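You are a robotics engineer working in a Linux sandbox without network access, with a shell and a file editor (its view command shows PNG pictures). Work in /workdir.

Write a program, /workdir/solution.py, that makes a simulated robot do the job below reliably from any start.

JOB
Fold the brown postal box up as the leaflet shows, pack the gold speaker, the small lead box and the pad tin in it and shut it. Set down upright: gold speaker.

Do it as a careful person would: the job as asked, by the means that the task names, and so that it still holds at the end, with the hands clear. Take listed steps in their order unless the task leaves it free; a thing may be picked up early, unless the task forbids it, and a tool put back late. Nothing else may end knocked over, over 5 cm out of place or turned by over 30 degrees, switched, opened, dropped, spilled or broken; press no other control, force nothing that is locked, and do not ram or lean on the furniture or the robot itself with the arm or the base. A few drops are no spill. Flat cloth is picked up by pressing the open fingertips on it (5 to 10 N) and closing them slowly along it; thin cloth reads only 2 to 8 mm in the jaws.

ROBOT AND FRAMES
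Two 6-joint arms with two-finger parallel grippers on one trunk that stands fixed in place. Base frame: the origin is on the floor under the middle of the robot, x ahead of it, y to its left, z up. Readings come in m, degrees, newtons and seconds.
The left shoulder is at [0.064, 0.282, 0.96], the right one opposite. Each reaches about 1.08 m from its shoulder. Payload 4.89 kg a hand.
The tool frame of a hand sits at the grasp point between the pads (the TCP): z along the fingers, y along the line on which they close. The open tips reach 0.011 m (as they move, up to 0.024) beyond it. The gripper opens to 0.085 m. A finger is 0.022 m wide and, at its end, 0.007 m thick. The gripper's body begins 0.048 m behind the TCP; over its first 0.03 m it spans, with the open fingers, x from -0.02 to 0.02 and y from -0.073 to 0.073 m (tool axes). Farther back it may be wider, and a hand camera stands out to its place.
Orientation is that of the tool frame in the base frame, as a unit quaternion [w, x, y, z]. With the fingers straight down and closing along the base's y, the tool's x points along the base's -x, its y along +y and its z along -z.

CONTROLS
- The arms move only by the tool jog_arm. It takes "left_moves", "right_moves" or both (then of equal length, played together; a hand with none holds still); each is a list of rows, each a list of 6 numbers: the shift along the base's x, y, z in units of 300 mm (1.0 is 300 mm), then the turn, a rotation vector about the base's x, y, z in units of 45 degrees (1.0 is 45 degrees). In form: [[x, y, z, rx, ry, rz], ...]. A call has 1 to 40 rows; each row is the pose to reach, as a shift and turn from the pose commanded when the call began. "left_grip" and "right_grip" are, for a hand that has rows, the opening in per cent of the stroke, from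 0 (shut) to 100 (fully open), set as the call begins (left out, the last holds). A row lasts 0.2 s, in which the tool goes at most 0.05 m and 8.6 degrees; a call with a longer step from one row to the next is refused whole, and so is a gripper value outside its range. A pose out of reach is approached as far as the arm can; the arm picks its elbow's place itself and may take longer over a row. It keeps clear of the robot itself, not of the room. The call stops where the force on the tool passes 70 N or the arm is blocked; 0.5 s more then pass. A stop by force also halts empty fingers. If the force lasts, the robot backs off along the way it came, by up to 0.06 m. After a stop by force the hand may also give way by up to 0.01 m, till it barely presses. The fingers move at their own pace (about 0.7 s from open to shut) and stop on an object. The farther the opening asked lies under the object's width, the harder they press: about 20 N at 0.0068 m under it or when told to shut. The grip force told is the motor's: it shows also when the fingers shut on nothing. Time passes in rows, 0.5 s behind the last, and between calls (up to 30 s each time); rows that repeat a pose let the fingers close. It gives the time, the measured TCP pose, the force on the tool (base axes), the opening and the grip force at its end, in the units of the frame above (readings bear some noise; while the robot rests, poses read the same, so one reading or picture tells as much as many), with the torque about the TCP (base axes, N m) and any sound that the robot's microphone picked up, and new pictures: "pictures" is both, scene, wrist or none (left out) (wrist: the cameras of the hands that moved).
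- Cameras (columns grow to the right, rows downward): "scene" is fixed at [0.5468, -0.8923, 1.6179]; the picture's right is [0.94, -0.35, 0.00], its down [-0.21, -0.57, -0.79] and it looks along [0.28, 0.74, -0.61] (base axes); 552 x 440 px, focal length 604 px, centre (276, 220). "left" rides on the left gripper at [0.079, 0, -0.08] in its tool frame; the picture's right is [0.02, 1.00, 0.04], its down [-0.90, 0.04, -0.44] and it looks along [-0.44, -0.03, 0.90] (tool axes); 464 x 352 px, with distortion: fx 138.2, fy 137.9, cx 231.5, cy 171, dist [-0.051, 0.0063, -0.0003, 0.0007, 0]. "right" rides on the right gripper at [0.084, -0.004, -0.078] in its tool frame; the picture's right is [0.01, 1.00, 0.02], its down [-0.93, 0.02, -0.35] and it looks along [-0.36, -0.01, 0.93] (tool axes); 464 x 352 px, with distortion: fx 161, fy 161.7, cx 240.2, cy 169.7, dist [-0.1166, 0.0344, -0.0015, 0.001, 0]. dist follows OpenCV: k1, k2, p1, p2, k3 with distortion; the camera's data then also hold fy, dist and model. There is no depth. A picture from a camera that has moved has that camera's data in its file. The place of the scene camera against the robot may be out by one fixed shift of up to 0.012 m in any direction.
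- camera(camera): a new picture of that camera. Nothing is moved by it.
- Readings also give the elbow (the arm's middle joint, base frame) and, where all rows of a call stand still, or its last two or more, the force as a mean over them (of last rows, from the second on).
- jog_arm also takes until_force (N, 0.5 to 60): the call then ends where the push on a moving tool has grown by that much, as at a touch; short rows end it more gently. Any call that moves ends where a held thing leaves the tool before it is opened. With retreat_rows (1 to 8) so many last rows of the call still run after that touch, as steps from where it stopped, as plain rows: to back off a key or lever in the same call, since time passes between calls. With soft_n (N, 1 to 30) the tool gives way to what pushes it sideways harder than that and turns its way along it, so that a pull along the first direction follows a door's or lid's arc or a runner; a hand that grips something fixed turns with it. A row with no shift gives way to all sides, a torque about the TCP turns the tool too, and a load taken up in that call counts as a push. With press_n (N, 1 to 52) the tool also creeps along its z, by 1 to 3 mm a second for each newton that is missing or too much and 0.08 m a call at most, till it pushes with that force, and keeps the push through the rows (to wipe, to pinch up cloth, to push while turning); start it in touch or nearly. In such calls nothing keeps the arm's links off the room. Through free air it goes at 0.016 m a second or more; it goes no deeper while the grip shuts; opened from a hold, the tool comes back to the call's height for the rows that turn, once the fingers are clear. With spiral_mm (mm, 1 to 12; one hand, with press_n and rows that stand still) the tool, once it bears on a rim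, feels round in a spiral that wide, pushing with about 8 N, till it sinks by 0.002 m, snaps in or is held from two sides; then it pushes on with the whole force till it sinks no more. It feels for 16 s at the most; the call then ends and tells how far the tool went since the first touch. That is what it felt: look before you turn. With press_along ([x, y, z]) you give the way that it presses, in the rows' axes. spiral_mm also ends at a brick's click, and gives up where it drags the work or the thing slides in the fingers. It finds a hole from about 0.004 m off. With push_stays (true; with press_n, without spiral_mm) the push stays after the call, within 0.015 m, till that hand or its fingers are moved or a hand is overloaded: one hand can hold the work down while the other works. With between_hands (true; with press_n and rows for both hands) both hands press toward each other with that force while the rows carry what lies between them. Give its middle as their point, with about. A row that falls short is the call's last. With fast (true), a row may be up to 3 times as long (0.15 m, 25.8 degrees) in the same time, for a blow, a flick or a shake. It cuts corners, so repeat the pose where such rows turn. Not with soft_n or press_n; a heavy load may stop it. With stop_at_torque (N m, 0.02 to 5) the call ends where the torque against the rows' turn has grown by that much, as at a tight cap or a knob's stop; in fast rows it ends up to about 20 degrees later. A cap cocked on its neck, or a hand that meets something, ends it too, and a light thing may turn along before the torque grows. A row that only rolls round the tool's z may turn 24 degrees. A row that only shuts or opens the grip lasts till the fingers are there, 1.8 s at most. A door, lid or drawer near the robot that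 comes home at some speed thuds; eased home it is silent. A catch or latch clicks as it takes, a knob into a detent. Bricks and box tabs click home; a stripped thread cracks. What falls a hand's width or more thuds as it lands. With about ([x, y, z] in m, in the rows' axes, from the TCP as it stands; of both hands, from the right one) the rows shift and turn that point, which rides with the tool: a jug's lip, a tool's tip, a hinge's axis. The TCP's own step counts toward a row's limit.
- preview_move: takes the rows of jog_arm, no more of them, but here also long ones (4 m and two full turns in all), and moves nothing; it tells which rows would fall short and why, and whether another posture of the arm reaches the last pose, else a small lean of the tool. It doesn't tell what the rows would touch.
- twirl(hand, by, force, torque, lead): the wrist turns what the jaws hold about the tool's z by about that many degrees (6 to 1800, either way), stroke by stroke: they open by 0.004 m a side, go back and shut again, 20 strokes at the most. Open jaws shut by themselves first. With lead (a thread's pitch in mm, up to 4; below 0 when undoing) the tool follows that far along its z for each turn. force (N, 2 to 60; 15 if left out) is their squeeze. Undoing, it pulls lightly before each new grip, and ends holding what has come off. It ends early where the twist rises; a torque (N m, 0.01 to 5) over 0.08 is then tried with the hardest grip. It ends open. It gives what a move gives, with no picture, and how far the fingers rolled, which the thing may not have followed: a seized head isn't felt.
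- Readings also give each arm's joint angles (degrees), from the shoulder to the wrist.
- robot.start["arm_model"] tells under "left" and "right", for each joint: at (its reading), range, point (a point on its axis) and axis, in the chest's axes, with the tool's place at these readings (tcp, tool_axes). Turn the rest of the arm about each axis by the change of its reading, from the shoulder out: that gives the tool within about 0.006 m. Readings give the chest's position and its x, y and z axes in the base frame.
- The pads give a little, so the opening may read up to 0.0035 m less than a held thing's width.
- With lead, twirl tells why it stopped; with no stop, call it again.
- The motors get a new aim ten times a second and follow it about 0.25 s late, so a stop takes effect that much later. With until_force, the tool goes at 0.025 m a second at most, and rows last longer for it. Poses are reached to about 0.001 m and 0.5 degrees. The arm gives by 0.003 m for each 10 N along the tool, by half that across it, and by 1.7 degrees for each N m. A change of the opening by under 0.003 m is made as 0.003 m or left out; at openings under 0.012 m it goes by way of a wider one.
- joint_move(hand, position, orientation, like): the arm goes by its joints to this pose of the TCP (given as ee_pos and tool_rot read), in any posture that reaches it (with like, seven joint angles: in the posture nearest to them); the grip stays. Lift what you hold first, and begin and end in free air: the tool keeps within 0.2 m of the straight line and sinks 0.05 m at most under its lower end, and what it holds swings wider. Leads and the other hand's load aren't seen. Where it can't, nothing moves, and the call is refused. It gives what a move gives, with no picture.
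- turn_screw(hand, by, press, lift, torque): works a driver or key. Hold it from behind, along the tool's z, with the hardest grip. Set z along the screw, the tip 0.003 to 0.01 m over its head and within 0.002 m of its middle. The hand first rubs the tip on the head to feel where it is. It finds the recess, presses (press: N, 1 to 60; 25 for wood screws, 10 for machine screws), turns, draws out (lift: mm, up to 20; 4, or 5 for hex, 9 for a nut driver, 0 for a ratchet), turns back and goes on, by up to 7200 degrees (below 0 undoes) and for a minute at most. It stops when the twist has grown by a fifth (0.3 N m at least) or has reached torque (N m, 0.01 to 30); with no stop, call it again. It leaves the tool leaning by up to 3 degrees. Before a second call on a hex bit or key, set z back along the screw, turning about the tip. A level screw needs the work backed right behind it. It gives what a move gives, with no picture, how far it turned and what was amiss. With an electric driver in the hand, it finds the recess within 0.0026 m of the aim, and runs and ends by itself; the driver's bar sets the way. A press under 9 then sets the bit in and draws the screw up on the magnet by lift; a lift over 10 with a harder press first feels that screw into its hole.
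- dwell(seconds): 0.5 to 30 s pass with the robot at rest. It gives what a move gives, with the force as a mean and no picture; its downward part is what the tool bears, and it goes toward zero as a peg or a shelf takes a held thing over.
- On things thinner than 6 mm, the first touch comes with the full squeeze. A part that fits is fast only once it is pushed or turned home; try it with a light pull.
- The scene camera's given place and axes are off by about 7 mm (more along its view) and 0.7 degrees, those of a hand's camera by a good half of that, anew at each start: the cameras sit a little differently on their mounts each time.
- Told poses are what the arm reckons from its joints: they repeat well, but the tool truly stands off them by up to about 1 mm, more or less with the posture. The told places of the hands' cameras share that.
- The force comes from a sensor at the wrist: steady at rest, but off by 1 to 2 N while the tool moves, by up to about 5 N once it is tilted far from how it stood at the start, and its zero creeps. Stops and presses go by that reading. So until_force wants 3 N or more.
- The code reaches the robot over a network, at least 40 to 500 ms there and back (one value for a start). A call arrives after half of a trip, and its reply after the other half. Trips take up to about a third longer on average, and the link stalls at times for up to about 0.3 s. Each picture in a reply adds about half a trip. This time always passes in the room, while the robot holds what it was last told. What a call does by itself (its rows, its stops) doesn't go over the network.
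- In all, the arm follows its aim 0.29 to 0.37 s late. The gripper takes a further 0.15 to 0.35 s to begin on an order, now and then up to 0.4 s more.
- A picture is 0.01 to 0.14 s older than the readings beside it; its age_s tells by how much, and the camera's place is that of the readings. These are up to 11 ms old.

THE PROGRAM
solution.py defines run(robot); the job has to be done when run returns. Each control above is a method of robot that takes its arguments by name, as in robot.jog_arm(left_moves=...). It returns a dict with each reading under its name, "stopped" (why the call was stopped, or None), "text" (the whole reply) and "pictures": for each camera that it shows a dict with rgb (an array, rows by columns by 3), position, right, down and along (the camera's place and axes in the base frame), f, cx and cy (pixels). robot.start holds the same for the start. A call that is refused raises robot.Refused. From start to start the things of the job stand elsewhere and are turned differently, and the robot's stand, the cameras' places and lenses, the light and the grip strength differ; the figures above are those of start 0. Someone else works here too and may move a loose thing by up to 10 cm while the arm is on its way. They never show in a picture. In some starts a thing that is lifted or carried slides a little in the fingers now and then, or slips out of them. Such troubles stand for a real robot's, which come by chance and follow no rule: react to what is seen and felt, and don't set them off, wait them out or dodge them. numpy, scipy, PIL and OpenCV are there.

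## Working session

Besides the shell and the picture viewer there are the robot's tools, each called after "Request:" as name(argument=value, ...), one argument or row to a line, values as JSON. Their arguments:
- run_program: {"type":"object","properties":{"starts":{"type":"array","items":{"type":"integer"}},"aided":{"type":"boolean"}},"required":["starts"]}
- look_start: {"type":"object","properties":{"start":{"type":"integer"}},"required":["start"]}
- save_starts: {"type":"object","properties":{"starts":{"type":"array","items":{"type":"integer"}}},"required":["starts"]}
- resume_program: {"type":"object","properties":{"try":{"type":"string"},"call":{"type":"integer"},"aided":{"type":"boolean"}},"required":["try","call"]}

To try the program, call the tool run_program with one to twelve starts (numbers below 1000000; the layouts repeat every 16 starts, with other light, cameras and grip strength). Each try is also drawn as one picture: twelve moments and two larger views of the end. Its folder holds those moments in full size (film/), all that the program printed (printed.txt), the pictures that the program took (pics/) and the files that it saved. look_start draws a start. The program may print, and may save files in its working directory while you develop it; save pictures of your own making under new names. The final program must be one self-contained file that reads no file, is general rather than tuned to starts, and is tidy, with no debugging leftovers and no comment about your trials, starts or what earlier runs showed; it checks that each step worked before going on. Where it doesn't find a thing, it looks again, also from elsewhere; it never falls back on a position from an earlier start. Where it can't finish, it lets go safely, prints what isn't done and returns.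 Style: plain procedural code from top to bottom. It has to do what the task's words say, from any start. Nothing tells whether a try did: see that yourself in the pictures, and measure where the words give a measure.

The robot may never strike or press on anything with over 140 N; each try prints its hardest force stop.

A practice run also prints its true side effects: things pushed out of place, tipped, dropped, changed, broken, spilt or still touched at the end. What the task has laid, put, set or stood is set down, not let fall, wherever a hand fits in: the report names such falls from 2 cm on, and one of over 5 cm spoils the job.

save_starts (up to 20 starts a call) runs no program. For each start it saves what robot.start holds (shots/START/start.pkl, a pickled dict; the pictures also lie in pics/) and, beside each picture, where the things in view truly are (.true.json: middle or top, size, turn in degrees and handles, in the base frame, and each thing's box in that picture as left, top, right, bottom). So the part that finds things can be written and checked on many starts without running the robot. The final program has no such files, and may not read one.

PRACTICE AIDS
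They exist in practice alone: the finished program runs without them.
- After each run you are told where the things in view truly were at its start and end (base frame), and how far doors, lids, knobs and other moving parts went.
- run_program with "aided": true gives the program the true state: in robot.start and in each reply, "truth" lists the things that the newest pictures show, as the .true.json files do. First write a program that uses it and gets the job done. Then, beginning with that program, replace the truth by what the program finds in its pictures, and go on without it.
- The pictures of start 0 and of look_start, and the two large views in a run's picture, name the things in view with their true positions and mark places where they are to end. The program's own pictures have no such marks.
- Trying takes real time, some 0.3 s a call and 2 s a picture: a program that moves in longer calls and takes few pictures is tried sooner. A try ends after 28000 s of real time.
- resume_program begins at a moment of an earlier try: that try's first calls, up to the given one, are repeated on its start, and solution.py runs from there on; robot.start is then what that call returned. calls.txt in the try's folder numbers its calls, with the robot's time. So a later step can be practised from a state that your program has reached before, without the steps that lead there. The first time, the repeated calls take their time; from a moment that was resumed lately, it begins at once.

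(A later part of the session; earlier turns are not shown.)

```bash
cd /workdir && cat dev/b.sh && cat dev/core.py && cat dev/see.py
```

```text
cd /workdir; cat dev/core.py dev/see.py dev/steps.py dev/aid.py dev/$1.py > solution.py; python3 -m py_compile solution.py
import re
from types import SimpleNamespace

import cv2
import numpy as np
from scipy.ndimage import gaussian_filter1d
from scipy.spatial.transform import Rotation

HANDS = ("left", "right")
CARD = 3.0
CELL = 5
ITEMS = {"gold speaker": SimpleNamespace(round=True, widths=(48, 48), height=50, hold=26),
         "small lead box": SimpleNamespace(round=False, widths=(36, 46), height=30, hold=15),
         "pad tin": SimpleNamespace(round=True, widths=(42, 42), height=24, hold=10)}


def sin(angle):
    return np.sin(np.radians(angle))


def cos(angle):
    return np.cos(np.radians(angle))


def shift(x, y, z):
    pose = np.eye(4)
    pose[:3, 3] = x, y, z
    return pose


def turn(axis, angle):
    pose = np.eye(4)
    i, j = {"x": (1, 2), "y": (2, 0), "z": (0, 1)}[axis]
    pose[i, i] = pose[j, j] = cos(angle)
    pose[j, i] = sin(angle)
    pose[i, j] = -sin(angle)
    return pose


def turn_between(a, b):
    return Rotation.from_matrix(b[:3, :3] @ a[:3, :3].T).as_rotvec(degrees=True)


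def blend(a, b, part):
    pose = a + (b - a) * part
    pose[:3, :3] = Rotation.from_rotvec(turn_between(a, b) * part, degrees=True).as_matrix() @ a[:3, :3]
    return pose


def tip_length(opening):
    """How far the fingertips stand beyond the TCP at this opening."""
    return np.sqrt(57.5 ** 2 - (opening / 2 - 5.6) ** 2) - 33.2


def fingers(opening, camera):
    """TCP pose of a hand pointing down, with the middle of its fingertips at the origin."""
    return shift(0, 0, tip_length(opening)) @ turn("z", camera) @ turn("x", 180)


def measured(job, hand):
    w, x, y, z = job.reply[hand + "_tool_rot"]
    pose = shift(*1000 * np.array(job.reply[hand + "_ee_pos"]))
    pose[:3, :3] = Rotation.from_quat([x, y, z, w]).as_matrix()
    return pose


def force(job, hand):
    return np.array(job.reply[hand + "_wrist_force"])


def opening(job, hand):
    return 1000 * job.reply[hand + "_opening"]


def move_hands(job, paths, grips=None, speed=200, rest=0, carrying=False, **options):
    rows = {hand: [job.aim[hand]] for hand in paths}
    for goals in zip(*paths.values()):
        starts = [rows[hand][-1] for hand in paths]
        count = max(max(np.linalg.norm((b - a)[:3, 3]) / (0.2 * speed), np.linalg.norm(turn_between(a, b)) / 8.4)
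                    for a, b in zip(starts, goals))
        count = int(count) + 1
        for hand, a, b in zip(paths, starts, goals):
            rows[hand] += [blend(a, b, (k + 1) / count) for k in range(count)]
    rows = {hand: poses[1:] + poses[-1:] * rest for hand, poses in rows.items()}
    for first in range(0, max(map(len, rows.values())), 40):
        call = dict(options)
        for hand, poses in rows.items():
            part, start = poses[first:first + 40], job.aim[hand]
            call[hand + "_moves"] = [np.r_[(p - start)[:3, 3] / 300, turn_between(start, p) / 45].tolist() for p in part]
            if first == 0 and grips and grips.get(hand) is not None:
                call[hand + "_grip"] = min(100.0, grips[hand] / 0.85)
            job.aim[hand] = part[-1]
        job.reply = job.robot.jog_arm(**call)
        job.sounds += "".join(re.findall("heard:.*", job.reply["text"]))
        if job.reply["stopped"] or "out of reach" in job.reply["text"]:
            reason, wanted = job.reply["text"], job.aim
            job.aim = {hand: measured(job, hand) for hand in HANDS}
            for hand in set(HANDS) - set(paths):
                if np.linalg.norm((wanted[hand] - job.aim[hand])[:3, 3]) > 2:
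                    move(job, hand, [wanted[hand]], speed=40)
            if carrying or "held thing left" not in reason:
                return False
            row = re.search(r"row (\d+)", reason)
            done = first + (int(row[1]) - 1 if row else len(part) - 1)
            return move_hands(job, {hand: poses[done:] for hand, poses in rows.items()}, grips, speed, **options)
    return True


def move(job, hand, path, grip=None, **options):
    return move_hands(job, {hand: path}, {hand: grip}, **options)


def up(pose, height):
    return shift(0, 0, height) @ pose


def make_view(hand, picture):
    pose = shift(*1000 * np.array(picture["position"]))
    pose[:3, :3] = Rotation.from_matrix(np.transpose([picture["right"], picture["down"], picture["along"]])).as_matrix()
    return SimpleNamespace(hand=hand, pose=pose, image=np.float32(picture["rgb"]), dist=picture.get("dist", [0] * 5),
                           focal=np.array([picture["f"], picture.get("fy", picture["f"])]),
                           centre=np.array([picture["cx"], picture["cy"]]) - HALF)


def transform(pose, points):
    return np.asarray(points) @ pose[:3, :3].T + pose[:3, 3]


def project(job, view, points):
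    """Pixels of points in the base frame; points out of sight land far outside the picture."""
    mount = job.mount[view.hand]
    local = (transform(np.linalg.inv(view.pose), points) - mount[:3]) @ Rotation.from_rotvec(mount[3:], degrees=True).as_matrix()
    x, y = np.moveaxis(local[..., :2] / np.maximum(local[..., 2:], 1), -1, 0).clip(-9, 9)
    k1, k2, p1, p2, k3 = view.dist
    square = x * x + y * y
    gain = 1 + square * (k1 + square * (k2 + square * k3))
    bent = np.stack([x * gain + 2 * p1 * x * y + p2 * (square + 2 * x * x),
                     y * gain + 2 * p2 * x * y + p1 * (square + 2 * y * y)], -1)
    return np.where(((square < 5) & (local[..., 2] > 10))[..., None], bent * view.focal + view.centre, -999)


def sample(image, pixels):
    return cv2.remap(image, np.float32(pixels), None, cv2.INTER_LINEAR)


def warmth(colours):
    return (colours[..., 0] - colours[..., 2]) / (colours[..., 0] + colours[..., 2] + 20)


def panels(job, folds):
    """Frame and outline of each panel of the box with its creases at these angles."""
    L, W, H = job.L, job.W, job.H
    lid, flap, wing = W - 9.8, H - 7.5, H - 7.5

    def strip(length, half, taper=0):
        return [(0, -half), (length, taper - half), (length, half - taper), (0, half)]
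    plan = [("front", "floor", 0, -W / 2, -90, strip(H, L / 2)),
            ("top", "front", H, 0, 0, strip(6.6, L / 2 - 4)),
            ("inner", "top", 6.6, 0, 0, strip(H - 1.5, L / 2 - 4)),
            ("back", "floor", 0, W / 2, 90, strip(H, L / 2)),
            ("lid", "back", H, 0, 0, strip(lid, L / 2 - 5)),
            ("flap", "lid", lid, 0, 0, strip(flap, L / 2 - 10, 11))]
    for side in -1, 1:
        curve = [(0, .05), (.3, .105), (.6, .24), (.82, .39), (1, .55), (1, .78), (0, .95)]
        plan += [(("side", side), "floor", side * L / 2, 0, 90 - 90 * side, strip(H, W / 2 - 3.5)),
                 (("tab", side), "inner", H - 1.5, side * 0.285 * L, 0, strip(3, 0.095 * L)),
                 (("wing", side), "lid", 0, side * (5 - L / 2), -90 * side, [(a * wing, side * b * lid) for a, b in curve])]
        for end, ear in (-1, 0.31 * L), (1, 60.5):
            shape = [(0, 2.5), (ear, 2.5), (ear, H - 11), (0.68 * ear, H - 2), (0, H - 2)]
            plan.append((("ear", side, end), ("side", side), 0, side * end * (W / 2 - 3.5), 90 * side * end,
                         [(a, -side * end * b) for a, b in shape]))
    found = {"floor": (job.box @ shift(0, 0, CARD / 2), np.array(strip(L, W / 2)) - [L / 2, 0])}
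    for name, parent, x, y, outward, outline in plan:
        found[name] = found[parent][0] @ shift(x, y, 0) @ turn("z", outward) @ turn("y", -folds.get(name, 0)), np.array(outline)
    return found


def faces(job, folds):
    return [transform(frame, np.c_[outline, np.full(len(outline), level)])
            for frame, outline in panels(job, folds).values() for level in (-CARD / 2, CARD / 2)]


def borders(polygons, count=12):
    """Points along the edges of each polygon."""
    parts = np.arange(count)[:, None] / count
    return [(p[:, None] + (np.roll(p, -1, 0) - p)[:, None] * parts).reshape(-1, 3) for p in polygons]


def silhouette(job, view, polygons, zoom=1):
    mask = np.zeros(np.multiply(view.image.shape[:2], zoom), np.uint8)
    for border in borders(polygons):
        pixels = project(job, view, border)
        pixels = pixels[pixels[:, 0] != -999]
        if len(pixels) > 2:
            cv2.fillPoly(mask, [np.int32(16 * zoom * pixels)], 1, shift=4)
    return mask


def match_edges(job, view, folds, reach):
    """Pairs points on the outline of the modelled box with the card's edge within reach (mm) of them."""
    polygons = faces(job, folds)
    points = np.vstack(borders(polygons))
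    pixels = project(job, view, points)
    along = np.roll(pixels, -1, 0) - pixels
    normal = along[:, ::-1] * [1, -1] / (np.linalg.norm(along, axis=1, keepdims=True) + 1e-9)
    mask = cv2.morphologyEx(silhouette(job, view, polygons, 6), cv2.MORPH_CLOSE, np.ones((19, 19)))
    ahead, behind = (sample(mask, 6 * (pixels + way * normal)[None])[0] for way in (0.25, -0.25))
    normal[ahead > behind] *= -1
    index = np.flatnonzero((ahead != behind) & ((np.arange(len(points)) + 1) % 12 > 2))
    if not len(index):
        return index, pixels[index], normal[index]
    scale = view.focal[0] / np.linalg.norm(job.box[:3, 3] - view.pose[:3, 3])
    steps = np.arange(-int(4 * reach * scale) - 12, int(4 * reach * scale) + 13) / 4
    colours = sample(view.image, pixels[index, None] + normal[index, None] * steps[:, None])
    inside, outside = colours[:, :-20], colours[:, 20:]
    rise = gaussian_filter1d(colours[..., 2], 2.5, order=1)[:, 10:-10]
    rise *= (warmth(inside) - warmth(outside) > 0.08) & (outside[..., 2] > 1.15 * inside[..., 2]) & (inside[..., 0] > 0.25 * outside[..., 0])
    best = rise[:, 1:-1].argmax(1) + 1
    before, peak, after = (rise[np.arange(len(index)), best + k] for k in (-1, 0, 1))
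    good = (np.minimum(before, after) > 0) & (peak >= np.maximum(before, after))
    offset = steps[best + 10] + (after - before) / (8 * (2 * peak - before - after) + 1e-9)
    return index[good], (pixels[index] + normal[index] * offset[:, None])[good], normal[index][good]


def fit_box(job, views, folds, loose=(), calibrate=False):
    """Fits the place of the box and the loose creases to the views; with calibrate, also its size and the camera mounts."""
    def misfit(change):
        values = start.copy()
        values[free] += change * spread[free]
        job.box = shift(*values[:3]) @ turn("z", values[3])
        job.L, job.W, job.H = values[4:7]
        job.mount = {"left": values[7:13], "right": values[13:19]}
        folds.update(zip(loose, values[19:]))
        points = np.vstack(borders(faces(job, folds)))
        return np.concatenate([((project(job, view, points[index]) - seen) * normal).sum(1)
                               for view, (index, seen, normal) in zip(views, matches)])
    start = np.r_[job.box[:3, 3], heading(job.box), job.L, job.W, job.H, job.mount["left"], job.mount["right"], [folds[name] for name in loose]]
    spread = np.r_[30, 30, calibrate * job.height_doubt, 10, calibrate * np.array([15, 15, 5] + [3, 3, 4, .4, .4, .4] * 2), [15] * len(loose)]
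    free = spread > 0
    change = np.zeros(free.sum())
    for reach in 24, 12, 6, 4, 3:
        matches = [match_edges(job, view, folds, reach) for view in views]
        errors = misfit(change)
        slopes = np.transpose([(misfit(change + step) - errors) / 0.01 for step in 0.01 * np.eye(len(change))])
        origin = errors - slopes @ change
        for tolerance in np.geomspace(reach / 3, 0.7, 5):
            weighted = slopes.T / (1 + (errors / tolerance) ** 2)
            change = np.linalg.solve(weighted @ slopes + np.eye(len(change)), -weighted @ origin)
            errors = origin + slopes @ change
        errors = misfit(change)
    job.debug = matches, errors
    return np.sum(np.abs(errors) < 1)


def photograph(job, hand):
    return make_view(hand, job.robot.camera(camera=hand)["pictures"][hand])


def table_cells(height):
    x, y = np.mgrid[0:1300:CELL, -600:900:CELL]
    return np.dstack([x, y, np.full(x.shape, height)])


def balanced(view):
    """The picture in units of the table's colour, taken to be that of its brighter part."""
    part = view.image[:2 * len(view.image) // 3].reshape(-1, 3)
    return view.image / np.median(part[part[:, 2] + part[:, 1] >= np.percentile(part[:, 2] + part[:, 1], 55)], axis=0)


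def card_evidence(view):
    """1 where the picture shows card, -1 where it shows something else and 0 where a dark hand hides it."""
    colours = balanced(view)
    tint = warmth(150 * colours)
    return np.float32(np.where((tint > 0.12) & (colours[..., 0] > 0.2), 1, -1.0 * (colours.max(-1) > 0.4)))


def search_box(job, views, folds, turns):
    """Moves the model to the place and heading at which it best covers the card seen from above."""
    cells = table_cells(job.box[2, 3])
    pixels = [project(job, view, cells) for view in views]
    seen = np.clip(sum(sample(card_evidence(view), p) for view, p in zip(views, pixels)), -1, 1)
    eye = views[0].pose[:3, 3] - job.box[:3, 3]
    start, found = job.box, []
    for angle in turns:
        job.box = start @ turn("z", angle)
        polygons = [p - start[:3, 3] for p in faces(job, folds)]
        shape = footprint([eye + (p - eye) * eye[2] / np.maximum(eye[2] - p[:, 2:], 50) for p in polygons])
        score = overlap(seen, 1.5 * shape - 0.5 * cv2.dilate(shape, np.ones((7, 7))))
        best = np.unravel_index(score.argmax(), score.shape)
        found.append((score[best] / shape.sum(), shift(*cells[best] - start[:3, 3]) @ job.box))
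    score, job.box = max(found, key=lambda entry: entry[0])
    return score


def footprint(polygons):
    shape = np.zeros((241, 241), np.float32)
    for polygon in polygons:
        cv2.fillPoly(shape, [np.int32(16 * (polygon[:, 1::-1] / CELL + 120))], 1, shift=4)
    return shape


def overlap(cells, shape):
    return cv2.filter2D(np.float32(cells), -1, shape, borderType=cv2.BORDER_CONSTANT)


def map_table(job, views):
    """Finds how far each cell lies behind the table's front edge, and which cells other things take up."""
    cells = table_cells(job.box[2, 3])
    own = np.zeros(cells.shape[:2], np.float32)
    for polygon in faces(job, {}):
        cv2.fillPoly(own, [np.int32((polygon - cells[0, 0])[:, 1::-1] / CELL + 0.5)], 1)
    near_own = cv2.dilate(own, np.ones((7, 7))) > 0
    plain, marked, step = (np.zeros(own.shape) for _ in range(3))
    for view in views:
        local = transform(np.linalg.inv(view.pose), cells)
        pixels = project(job, view, cells)
        colours = sample(cv2.GaussianBlur(balanced(view), (0, 0), 0.7), pixels)
        light = np.log(colours.mean(-1) + 0.1)
        hidden = (colours.max(-1) == 0) | ((local[..., 1] > 0) & (colours.max(-1) < 0.4) & (warmth(150 * colours) < 0.1))
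        visible = (cv2.dilate(np.uint8(hidden), np.ones((11, 11))) == 0) & (local[..., 1] < 0.4 * local[..., 2])
        ahead, across = np.gradient(light)
        busy = ((np.hypot(ahead, across) > 0.035) | (warmth(150 * colours) > 0.1)) & ~near_own | (warmth(150 * colours) < -0.15)
        plain += visible & ~busy
        marked += visible & busy
        step += np.clip(ahead, -0.08, 0.08) * (visible & ~near_own & (cells[..., 0] > 175))
    lines = []
    for angle in np.arange(-15, 15.5, 0.5):
        depth = cells @ [cos(angle), sin(angle), 0]
        votes, bounds = np.histogram(depth, np.arange(100 + CELL / 2, job.box[:3, 3] @ [cos(angle), sin(angle), 0], CELL), weights=step)
        lines.append((votes.max(), angle, bounds[votes.argmax()] + CELL / 2))
    _, job.edge_angle, edge = max(lines)
    job.depth = cells @ [cos(job.edge_angle), sin(job.edge_angle), 0] - edge
    taken = np.uint8((marked > 0) & (marked >= plain) & (job.depth > 25))
    count, labels, stats, _ = cv2.connectedComponentsWithStats(taken)
    taken[stats[labels, cv2.CC_STAT_AREA] < 12] = 0
    job.taken = cv2.morphologyEx(taken, cv2.MORPH_CLOSE, cv2.getStructuringElement(cv2.MORPH_ELLIPSE, (15, 15)))


def top_patterns(name, colours, x, y):
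    """Pairs of a colour's share in each cell and the weights with which it belongs on the top of an item."""
    red, green, blue = np.moveaxis(colours, -1, 0)
    tint = warmth(150 * colours)

    def weights(distance, surround):
        inside = np.clip(0.5 - distance / 3, 0, 1)
        around = np.clip(3 - distance / 3, 0, 1) - inside
        return inside / inside.sum() - surround * around / around.sum()
    if name == "gold speaker":
        gold = np.clip((red - blue - 0.15) / 0.25, 0, 1) * (tint > 0.38) * (green > 0.56 * red)
        return [(gold, weights(np.hypot(x, y) - 24, 0.6))]
    if name == "pad tin":
        label = (green > 1.08 * red) & (green > 1.12 * blue) & (green > 0.35)
        return [(label, weights(np.hypot(x, y) - 18.5, 0.8))]
    orange = (green < 0.7 * red) & (tint > 0.25) & (red > 0.4)
    white = np.clip((colours.min(-1) - 0.4) / 0.7, 0, 1)
    return [(orange, 0.6 * weights(np.maximum(abs(x) - 18, abs(y + 14.5) - 8.5), 0.7)),
            (white, 0.5 * weights(np.maximum(abs(x) - 18, abs(y - 8.5) - 14.5), 0.3))]


def spot_item(job, view, name, near, span):
    """Pose of the foot of an item that stands within span of a place, or None if the view doesn't show it."""
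    cell = span / 70
    x, y = np.mgrid[-70:71, -70:71] * cell
    cells = np.dstack([x + near[0], y + near[1], np.full(x.shape, job.box[2, 3] + 4 + ITEMS[name].height)])
    colours = sample(balanced(view), project(job, view, cells))
    x, y = np.mgrid[-int(40 / cell):int(40 / cell) + 1, -int(40 / cell):int(40 / cell) + 1] * cell
    found = []
    for angle in [0] if ITEMS[name].round else range(0, 360, 3):
        patterns = top_patterns(name, colours, x * cos(angle) + y * sin(angle), y * cos(angle) - x * sin(angle))
        score = sum(overlap(share, weights) for share, weights in patterns)
        best = np.unravel_index(score.argmax(), score.shape)
        found.append((score[best], shift(*cells[best][:2], job.box[2, 3] + 4) @ turn("z", angle)))
    score, pose = max(found, key=lambda entry: entry[0])
    job.debug = score
    return pose if score > 0.42 else None
```

```bash
cd /workdir && cat dev/steps.py && cat dev/aid.py
```

```text
def polar(radius, angle):
    return radius * np.array([cos(angle), 0, sin(angle)])


def crease_frame(job, x, y, outward):
    return job.box @ shift(x, y, 0) @ turn("z", outward)


def travel(job, hand, pose, grip=None, height=110, then=(), **options):
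    level = job.box[2, 3] + height + 24
    start, goal = (up(p, max(0, level - p[2, 3])) for p in (job.aim[hand], pose))
    if job.aim[hand][2, 3] < level:
        move(job, hand, [start])
    limit = -15 if hand == "left" else 35
    roll = (heading(goal) - limit) % 360 - (heading(start) - limit) % 360
    middle = blend(start @ turn("z", -roll / 2), goal @ turn("z", roll / 2), 0.5)
    move(job, hand, [middle, goal, pose, *then], grip, **options)


def hold_down(job, hand, x, y, lean=32, raised=0):
    side = 1 if hand == "right" else -1
    pose = job.box @ shift(x, y, CARD) @ turn("x", side * lean) @ shift(0, side * 5, 0) @ fingers(0, 180)
    radius = y - job.W / 2
    arc = [shift(*job.box[:3, 1] * radius * (cos(a) - 1)) @ up(pose, 6 + radius * sin(a)) for a in np.linspace(raised, 0, 1 + raised // 6)]
    travel(job, hand, arc[0], 0, height=180 if raised else 110)
    move(job, hand, arc, speed=50, rest=1)
    free = force(job, hand)
    if not press(job, hand, np.array([0, 0, -1]), 30, 17, 32):
        return False
    return move(job, hand, [shift(*(force(job, hand) - free)[:2] / 2.2, 0) @ job.aim[hand]])


def lift_edge(job, hand, frame, camera, width, angle, preload=7, shrink=0):
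    def pose(point):
        return frame @ shift(*point) @ turn("y", 5) @ shift(-42.5, 0, 0) @ fingers(85, camera)
    radius = width - 3
    if preload:
        travel(job, hand, pose([width + 10, 0, 6]), 85, rest=2)
        if press(job, hand, np.array([0, 0, -1]), 4, 8.5, 10.5):
            frame = up(frame, measured(job, hand)[2, 3] - pose([0, 0, 0])[2, 3])
        move(job, hand, [pose([width + 9, 0, 0])], speed=30, rest=1)
        press(job, hand, -frame[:3, 0], preload, 11, 24)
        radius = width + (job.aim[hand] - pose([width, 0, 0]))[:3, 3] @ frame[:3, 0]
    else:
        move(job, hand, [pose([width + 12, 0, 20]), pose([width + 8, 0, 1]), pose([radius, 0, 1])], speed=60)
    move(job, hand, [pose(polar(radius - shrink * min(1, a / 25), a)) for a in np.linspace(4, angle, 11)], speed=60, rest=2)
    move(job, hand, [pose(polar(width + 14, a)) for a in np.linspace(angle, 35, 3)], speed=100)


def push_over(job, hand, frame, camera, width, angle, lean=10, tilt=0, stay=False):
    def pose(a):
        point = polar(width, a) + polar(CARD / 2, a - 90) - polar(14, max(a, 90 - lean)) + [0, 0, CARD / 2]
        point[2] = max(point[2], 2) + 11 * abs(sin(tilt))
        return frame @ shift(*point) @ turn("y", lean) @ turn("x", tilt) @ shift(6.5, 0, 0) @ fingers(0, camera)
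    start = frame @ shift(6, 0, 0) @ np.linalg.inv(frame) @ pose(12)
    travel(job, hand, up(start, 45), 0, height=60 if stay else 0, rest=4)
    move(job, hand, [start] + [pose(a) for a in np.linspace(15, angle, 16)], speed=100, rest=4)
    if not stay:
        move(job, hand, [pose(a) for a in np.linspace(angle, 60, 7)[1:]])


def fold_side(job, side, angle=165):
    fold_flat(job, crease_frame(job, side * job.L / 2, job.W / 2 - 30, 90 - 90 * side), 90 * side, job.H, angle)


def fold_ear(job, hand, side, end):
    hinge = job.box @ shift(side * job.L / 2, end * (job.W / 2 - 3.5), 0) @ turn("y", side * 6) @ shift(0, 0, job.H - 23)

    def pose(angle, gap, lead=11):
        return (hinge @ turn("z", end * (90 + side * angle)) @ shift(job.H - 17, 0, 0)
                @ fingers(gap, 90 - 90 * side + end * side * lead * abs(cos(angle))))
    travel(job, hand, pose(-20, 56, 0), 56)
    move(job, hand, [pose(-15, 8)], 8, speed=20, rest=2)
    move(job, hand, [pose(a, 8) for a in np.linspace(-15, 157, 26)], rest=2)
    move(job, hand, [pose(a, 8, 0) for a in np.linspace(150, 82, 10)], 18)


def front_point(job, wall, bend, reach):
    return polar(job.H, wall) + polar(6.6, wall + bend / 2) + polar(reach, wall + bend) + polar(CARD / 2, wall + bend - 90) + [0, 0, CARD / 2]


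def roll_front(job, x=20):
    H = job.H
    frame = crease_frame(job, x, -job.W / 2, -90)
    lift_edge(job, "right", frame @ shift(H + 3, 0, 0), 90, H + 3, 47, shrink=1)
    lift_edge(job, "right", frame, 90, 2 * H + 6, 70, preload=0, shrink=5)

    def pose(wall, bend, lean, reach, gap):
        point = front_point(job, wall, bend, H) - polar(H - reach, max(wall + bend, 90 - lean))
        back = np.interp(wall + bend + lean, [150, 190], [6.5, 0])
        return frame @ shift(*point) @ turn("y", lean) @ shift(gap / 2 + back, 0, 0) @ fingers(gap, 90)
    start = shift(*8 * frame[:3, 0]) @ pose(12, 0, 3, 40, 58)
    move(job, "right", [up(start, 90)], 58, rest=2)
    keys = np.array([(14, 0, 3), (55, 0, 25), (84, 15, 30), (91, 40, 35), (88, 68, 38), (76, 90, 40)])
    keys = np.vstack([np.linspace(a, b, 5)[:-1] for a, b in zip(keys, keys[1:])] + [keys[-1:]])
    move(job, "right", [start] + [pose(*k, 42, 58) for k in keys], speed=70)
    for wall, bend, lean, reach in (81, 100, 32, 37), (85, 114, 22, 33), (88, 132, 10, 32), (90, 150, 2, 34), (90, 167, 0, 39):
        if np.linalg.norm(force(job, "right")) > 50:
            return False
        gap = (CARD / 2 + 42 * cos(wall) - front_point(job, wall, bend, reach)[0]) / cos(lean)
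        move(job, "right", [pose(wall, bend, lean, reach, gap)], gap, speed=50)
    move(job, "right", [pose(90, 180, 0, 42, 10)], 0, speed=30, rest=5)
    return opening(job, "right") < 12


def press(job, hand, direction, push, first, limit):
    start, free = job.aim[hand], force(job, hand)
    depth = first
    while depth <= limit:
        move(job, hand, [shift(*depth * direction) @ start], speed=40, rest=2)
        missing = push - (free - force(job, hand)) @ direction
        if missing < 0.2 * push:
            return True
        depth += max(1.5, missing / 2.2)
    return False


def heading(pose):
    return np.degrees(np.arctan2(pose[1, 0], pose[0, 0]))


def front_rim(job, x):
    return job.box @ shift(x, -job.W / 2 + 3.3, job.H + CARD)


def seat_tabs(job):
    pose = front_rim(job, 22 - job.L / 2) @ shift(0, 1, 0) @ turn("z", -35) @ turn("y", -32) @ shift(5, 0, 0) @ fingers(0, 90)
    travel(job, "left", up(pose, 10), 0)
    move(job, "right", [front_rim(job, 20) @ shift(0, 0, -39) @ fingers(10, 0)], 9.5, rest=5)
    job.sounds = ""
    press(job, "left", np.array([0, 0, -1]), 55, 22, 42)
    move(job, "left", [up(pose, 30)], speed=60)
    return "click" in job.sounds


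def slide_box(job, goal):
    grip = front_rim(job, 20) @ shift(0, 0, -39) @ fingers(10, 0)
    move(job, "right", [grip], 0, rest=4)
    move(job, "right", [goal @ np.linalg.inv(job.box) @ grip], speed=100)
    job.box = goal
    move(job, "right", [up(job.aim["right"], -4)])


def raise_back(job):
    frame = crease_frame(job, -55, job.W / 2, 90)
    span = job.H + job.lid
    lift_edge(job, "left", frame @ shift(span, 0, 0), 90, job.flap, 60, shrink=1)

    def pose(radius, angle, lean=45, gap=3):
        return frame @ shift(*polar(radius, angle)) @ shift(0, 0, CARD / 2) @ turn("y", lean) @ shift(0, 0, job.flap - 22) @ fingers(gap, 90)
    move(job, "left", [up(pose(span + 45, 0, gap=40), 50)], 40)
    move(job, "left", [pose(span + 45, 0, gap=40), pose(span, 0, gap=40)], speed=70)
    move(job, "left", [pose(span, 0)], 0, rest=6)
    press(job, "left", frame[:3, 0], 5, 4, 14)
    radius = span + (job.aim["left"] - pose(span, 0))[:3, 3] @ frame[:3, 0]
    move(job, "left", [pose(radius, a, np.interp(a, [35, 97], [45, 10])) for a in np.linspace(0, 97, 20)], speed=100, rest=2)
    peek(job, "right")
    move(job, "left", [pose(radius, a, np.interp(a, [35, 97], [0, 10])) for a in np.linspace(97, 40, 12)] + [pose(span, 36, 0), pose(span, 36, 25)], speed=100)
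    move(job, "left", [job.aim["left"]], 85, rest=4)
    move(job, "left", [job.aim["left"] @ shift(0, 0, -50), shift(*150 * frame[:3, 0]) @ up(job.aim["left"], 40)])


def fold_flat(job, frame, camera, width, angle, lean=10, tilt=0):
    lift_edge(job, "left", frame, camera, width, 55)
    push_over(job, "left", frame, camera, width, angle, lean, tilt)


def fold_wing(job, side, angle=175):
    fold_flat(job, crease_frame(job, side * (job.L / 2 - 5), job.W / 2 + job.H + 0.67 * job.lid, 90 - 90 * side), 90 * side, job.wing, angle, 6, -14 * side)


def fold_flap(job, angle=178):
    push_over(job, "left", crease_frame(job, -45, job.W / 2 + job.H + job.lid, 90), 90, job.flap, angle, 30)


def shut_lid(job, bent=110, lever=42):
    start = lid_pusher(job, 20, job.lid - 22)
    travel(job, "left", shift(*70 * job.box[:3, 1]) @ start, 0, height=200, then=[start])
    path = [lid_pusher(job, a, np.interp(a, [60, 115], [job.lid - 22, lever])) for a in np.linspace(25, 148, 22)]
    move(job, "left", path, speed=100)
    peek(job)
    start = flap_pusher(job, 143, 35)
    move(job, "right", [job.aim["right"] @ shift(0, 0, -20), job.aim["right"] @ shift(25, 0, -30), shift(*-25 * job.box[:3, 1]) @ start, start], speed=60)
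    move(job, "right", [flap_pusher(job, 143, f) for f in np.linspace(40, bent, 10)], speed=60, rest=1)
    peek(job)
    give = {hand: shift(*(job.aim[hand] - measured(job, hand))[:3, 3]) for hand in HANDS}
    log(give['left'][:3,3],give['right'][:3,3])
    angles = np.linspace(143, 162, 8)
    move_hands(job, {"left": [give["left"] @ lid_pusher(job, a + 3, lever) for a in angles], "right": [give["right"] @ flap_pusher(job, a, bent) for a in angles]}, speed=60, rest=1)
    peek(job)
    move(job, "right", [shift(*-15 * job.box[:3, 1]) @ job.aim["right"], job.aim["right"] @ shift(40, 0, -50)], speed=60)
    peek(job)
    move(job, "left", [lid_pusher(job, a, lever) for a in np.linspace(169, 186, 7)], speed=40)
    peek(job)
    press(job, "left", np.array([0, 0, -1]), 10, 4, 12)
    peek(job)
    move(job, "left", [up(job.aim["left"], 60)], speed=30, rest=10)
    peek(job)


def hold_rim(job):
    pose = front_rim(job, -55) @ shift(0, -4.8, 0) @ turn("x", 33) @ shift(0, 1, 0) @ fingers(0, 270)
    travel(job, "right", up(pose, 10), 0, rest=2)
    return press(job, "right", np.array([0, 0, -1]), 18, 16, 28)


def hold_lid(job):
    move(job, "right", [wall_grip(job)], 40, rest=4)
    return hold_down(job, "right", 0, job.W / 2 + job.H + 25, 25, raised=60)


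def wall_grip(job):
    return front_rim(job, 20) @ shift(0, 0, -39) @ fingers(10, 0)


def take_front(job):
    path = []
    for tipped in np.linspace(58, 0, 13):
        back, _, height = polar(job.W - 8, 180 - tipped) + polar(job.H + CARD, 90 - tipped)
        path.append(job.box @ shift(20, job.W / 2 + back, height) @ turn("x", min(tipped, 12)) @ shift(0, -42.5, -18) @ fingers(85, 0))
    travel(job, "right", path[0], 85, height=180)
    move(job, "right", path, speed=70)
    for gap in 55, 30, 10:
        move(job, "right", [front_rim(job, 20) @ shift(0, 5 - gap / 2, -30) @ fingers(gap, 0)], gap, speed=30, rest=1)
    move(job, "right", [wall_grip(job)], speed=30)
    move(job, "right", [wall_grip(job)], 0, rest=4)


def lid_point(job, angle, reach):
    return polar(job.H, min(angle, 90)) + polar(reach, angle) + [0, 0, CARD / 2]


def lid_pusher(job, angle, reach):
    lean = np.interp(angle, [110, 145, 180], [52, 30, 12])
    point = lid_point(job, angle, job.lid) + polar(CARD / 2, angle - 90) - polar(job.lid - reach, max(angle, 90 - lean))
    back = np.interp(angle + lean, [160, 200], [6, -5])
    return crease_frame(job, 0, job.W / 2, 90) @ shift(*point) @ turn("y", lean) @ shift(back, 0, 0) @ fingers(0, 90)


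def flap_pusher(job, angle, flap):
    point = lid_point(job, angle, job.lid) + polar(job.flap - 16, angle + flap) + polar(CARD / 2, angle + flap - 90)
    return crease_frame(job, 0, job.W / 2, 90) @ shift(*point) @ turn("y", -10) @ shift(-11, 0, 0) @ fingers(0, 180)


# ---- dev harness ----
import sys as _sys
_H = [61, 63, 59.5, 58.5, 64.5, 63.5, 59.5, 62.5, 60, 58.5, 59, 58, 59.5, 61, 59, 63.5]
_SHORT = {'front wall': 'f', 'wall top': 't', 'inner wall': 'i', 'back wall': 'b', 'lid': 'l', 'left side': 'ns', 'right side': 'rs', 'left front ear': 'nfe', 'left back ear': 'nbe',
          'right front ear': 'rfe', 'right back ear': 'rbe', 'left lid wing': 'nw', 'right lid wing': 'rw'}
def log(*a):
    with open('log.txt', 'a') as f: f.write(' '.join(str(x) for x in a) + '\n')
class Spy:
    def __init__(s, robot):
        s.r = robot; s.start = robot.start; s.Refused = robot.Refused; s.n = 0; s.T = {}; s.note(robot.start); s.job = None
    def note(s, r):
        t = r.get('truth') or []
        d = {x['name'].replace('brown postal box', '').strip() or 'box': x for x in t}
        s.T.update(d); return d
    def __getattr__(s, name):
        def call(**k):
            f = _sys._getframe(1); names = []
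            while f and f.f_code.co_name != 'run': names.append(f.f_code.co_name); f = f.f_back
            names = [n for n in names if n not in ('move', 'move_hands')]
            try: r = getattr(s.r, name)(**k)
            except s.Refused as e:
                log('REFUSED', name, names[:2], e); raise
            s.n += 1; out = [s.n, (names or ['run'])[0], r.get('time_s')]
            if name != 'camera' and 'left_ee_pos' in r:
                for h in HANDS:
                    F = np.round(r[h + '_wrist_force']).astype(int).tolist()
                    if h + '_moves' in k or np.abs(F).max() > 2:
                        e = 1000 * np.array(r[h + '_ee_pos']) - s.job.aim[h][:3, 3] if s.job else np.zeros(3)
                        out += [h[0].upper() if h + '_moves' in k else h[0], str(F).replace(' ', '') if np.abs(F).max() > 1 else '', 'e' + str(np.round(e).astype(int).tolist()).replace(' ', '') if np.abs(e).max() > 1.5 and h + '_moves' in k else '', f"o{r[h + '_opening'] * 1000:.1f}" if h + '_grip' in k else '']
                out += [l[:160] for l in r['text'].split('\n') if l.strip() and not l.startswith(('left_', 'right_', 'chest', 'time_s', 'left joints', 'right joints'))]
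            if r.get('pictures'):
                d = s.note(r); b = d.get('box')
                if b: out += ['box', b['centre'], b['yaw'], b['tilt']]
                out += [f"{_SHORT.get(n, n)}{v['now']:.0f}" for n, v in d.items() if abs(v.get('now', 0)) > 1.5]
            log(*[o for o in out if o != '']); return r
        return call
def peek(job, cam='left'):
    return job.robot.camera(camera=cam)
def aided_job(robot, layout):
    s = Spy(robot); job = SimpleNamespace(robot=s, reply=robot.start, aim={}); s.job = job
    for h in HANDS: job.aim[h] = measured(job, h)
    b = s.T['box']; job.L, job.W, job.H = b['size'][0] * 1000, b['size'][1] * 1000, _H[layout]
    job.box = shift(b['centre'][0] * 1000, b['centre'][1] * 1000, (b['centre'][2] * 1000 - 1.5 + sum(b['foot_top_z']) * 1000 - 3) / 3) @ turn('z', b['yaw'])
    log(job.box[:3, 3], b)
    job.sounds=''; job.lid=job.W-9.8; job.flap=.86*job.H; job.wing=.83*job.H
    return job
def resumed_job(robot, L, W, H, x, y, z, yaw, aims=None):
    s = Spy(robot); job = SimpleNamespace(robot=s, reply=robot.start, aim={}, L=L, W=W, H=H)
    if 'left_ee_pos' not in job.reply: job.reply = robot.dwell(seconds=.5); s.n += 1
    s.job = job
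    for h in HANDS:
        job.aim[h] = measured(job, h); job.aim[h][2, 3] -= force(job, h)[2] / 2.7 * (force(job, h)[2] > 8)
    job.box = shift(x, y, z) @ turn('z', yaw)
    job.sounds=''; job.lid=job.W-9.8; job.flap=.86*job.H; job.wing=.83*job.H
    return job
HALF=0.5
def layout_of(robot):
    Y=[-25,-64,-98,-58,-81,-7,-106,-160,-83,-10,-110,-129,-96,1,-85,-64]; LL=[189,210,211,202,196,198,208,185,204,196,196,208,186,209,201,192]
    b=[t for t in robot.start['truth'] if t['name']=='brown postal box'][0]
    return int(np.argmin([abs(b['yaw']-y)+abs(b['size'][0]*1000-l) for y,l in zip(Y,LL)]))
```

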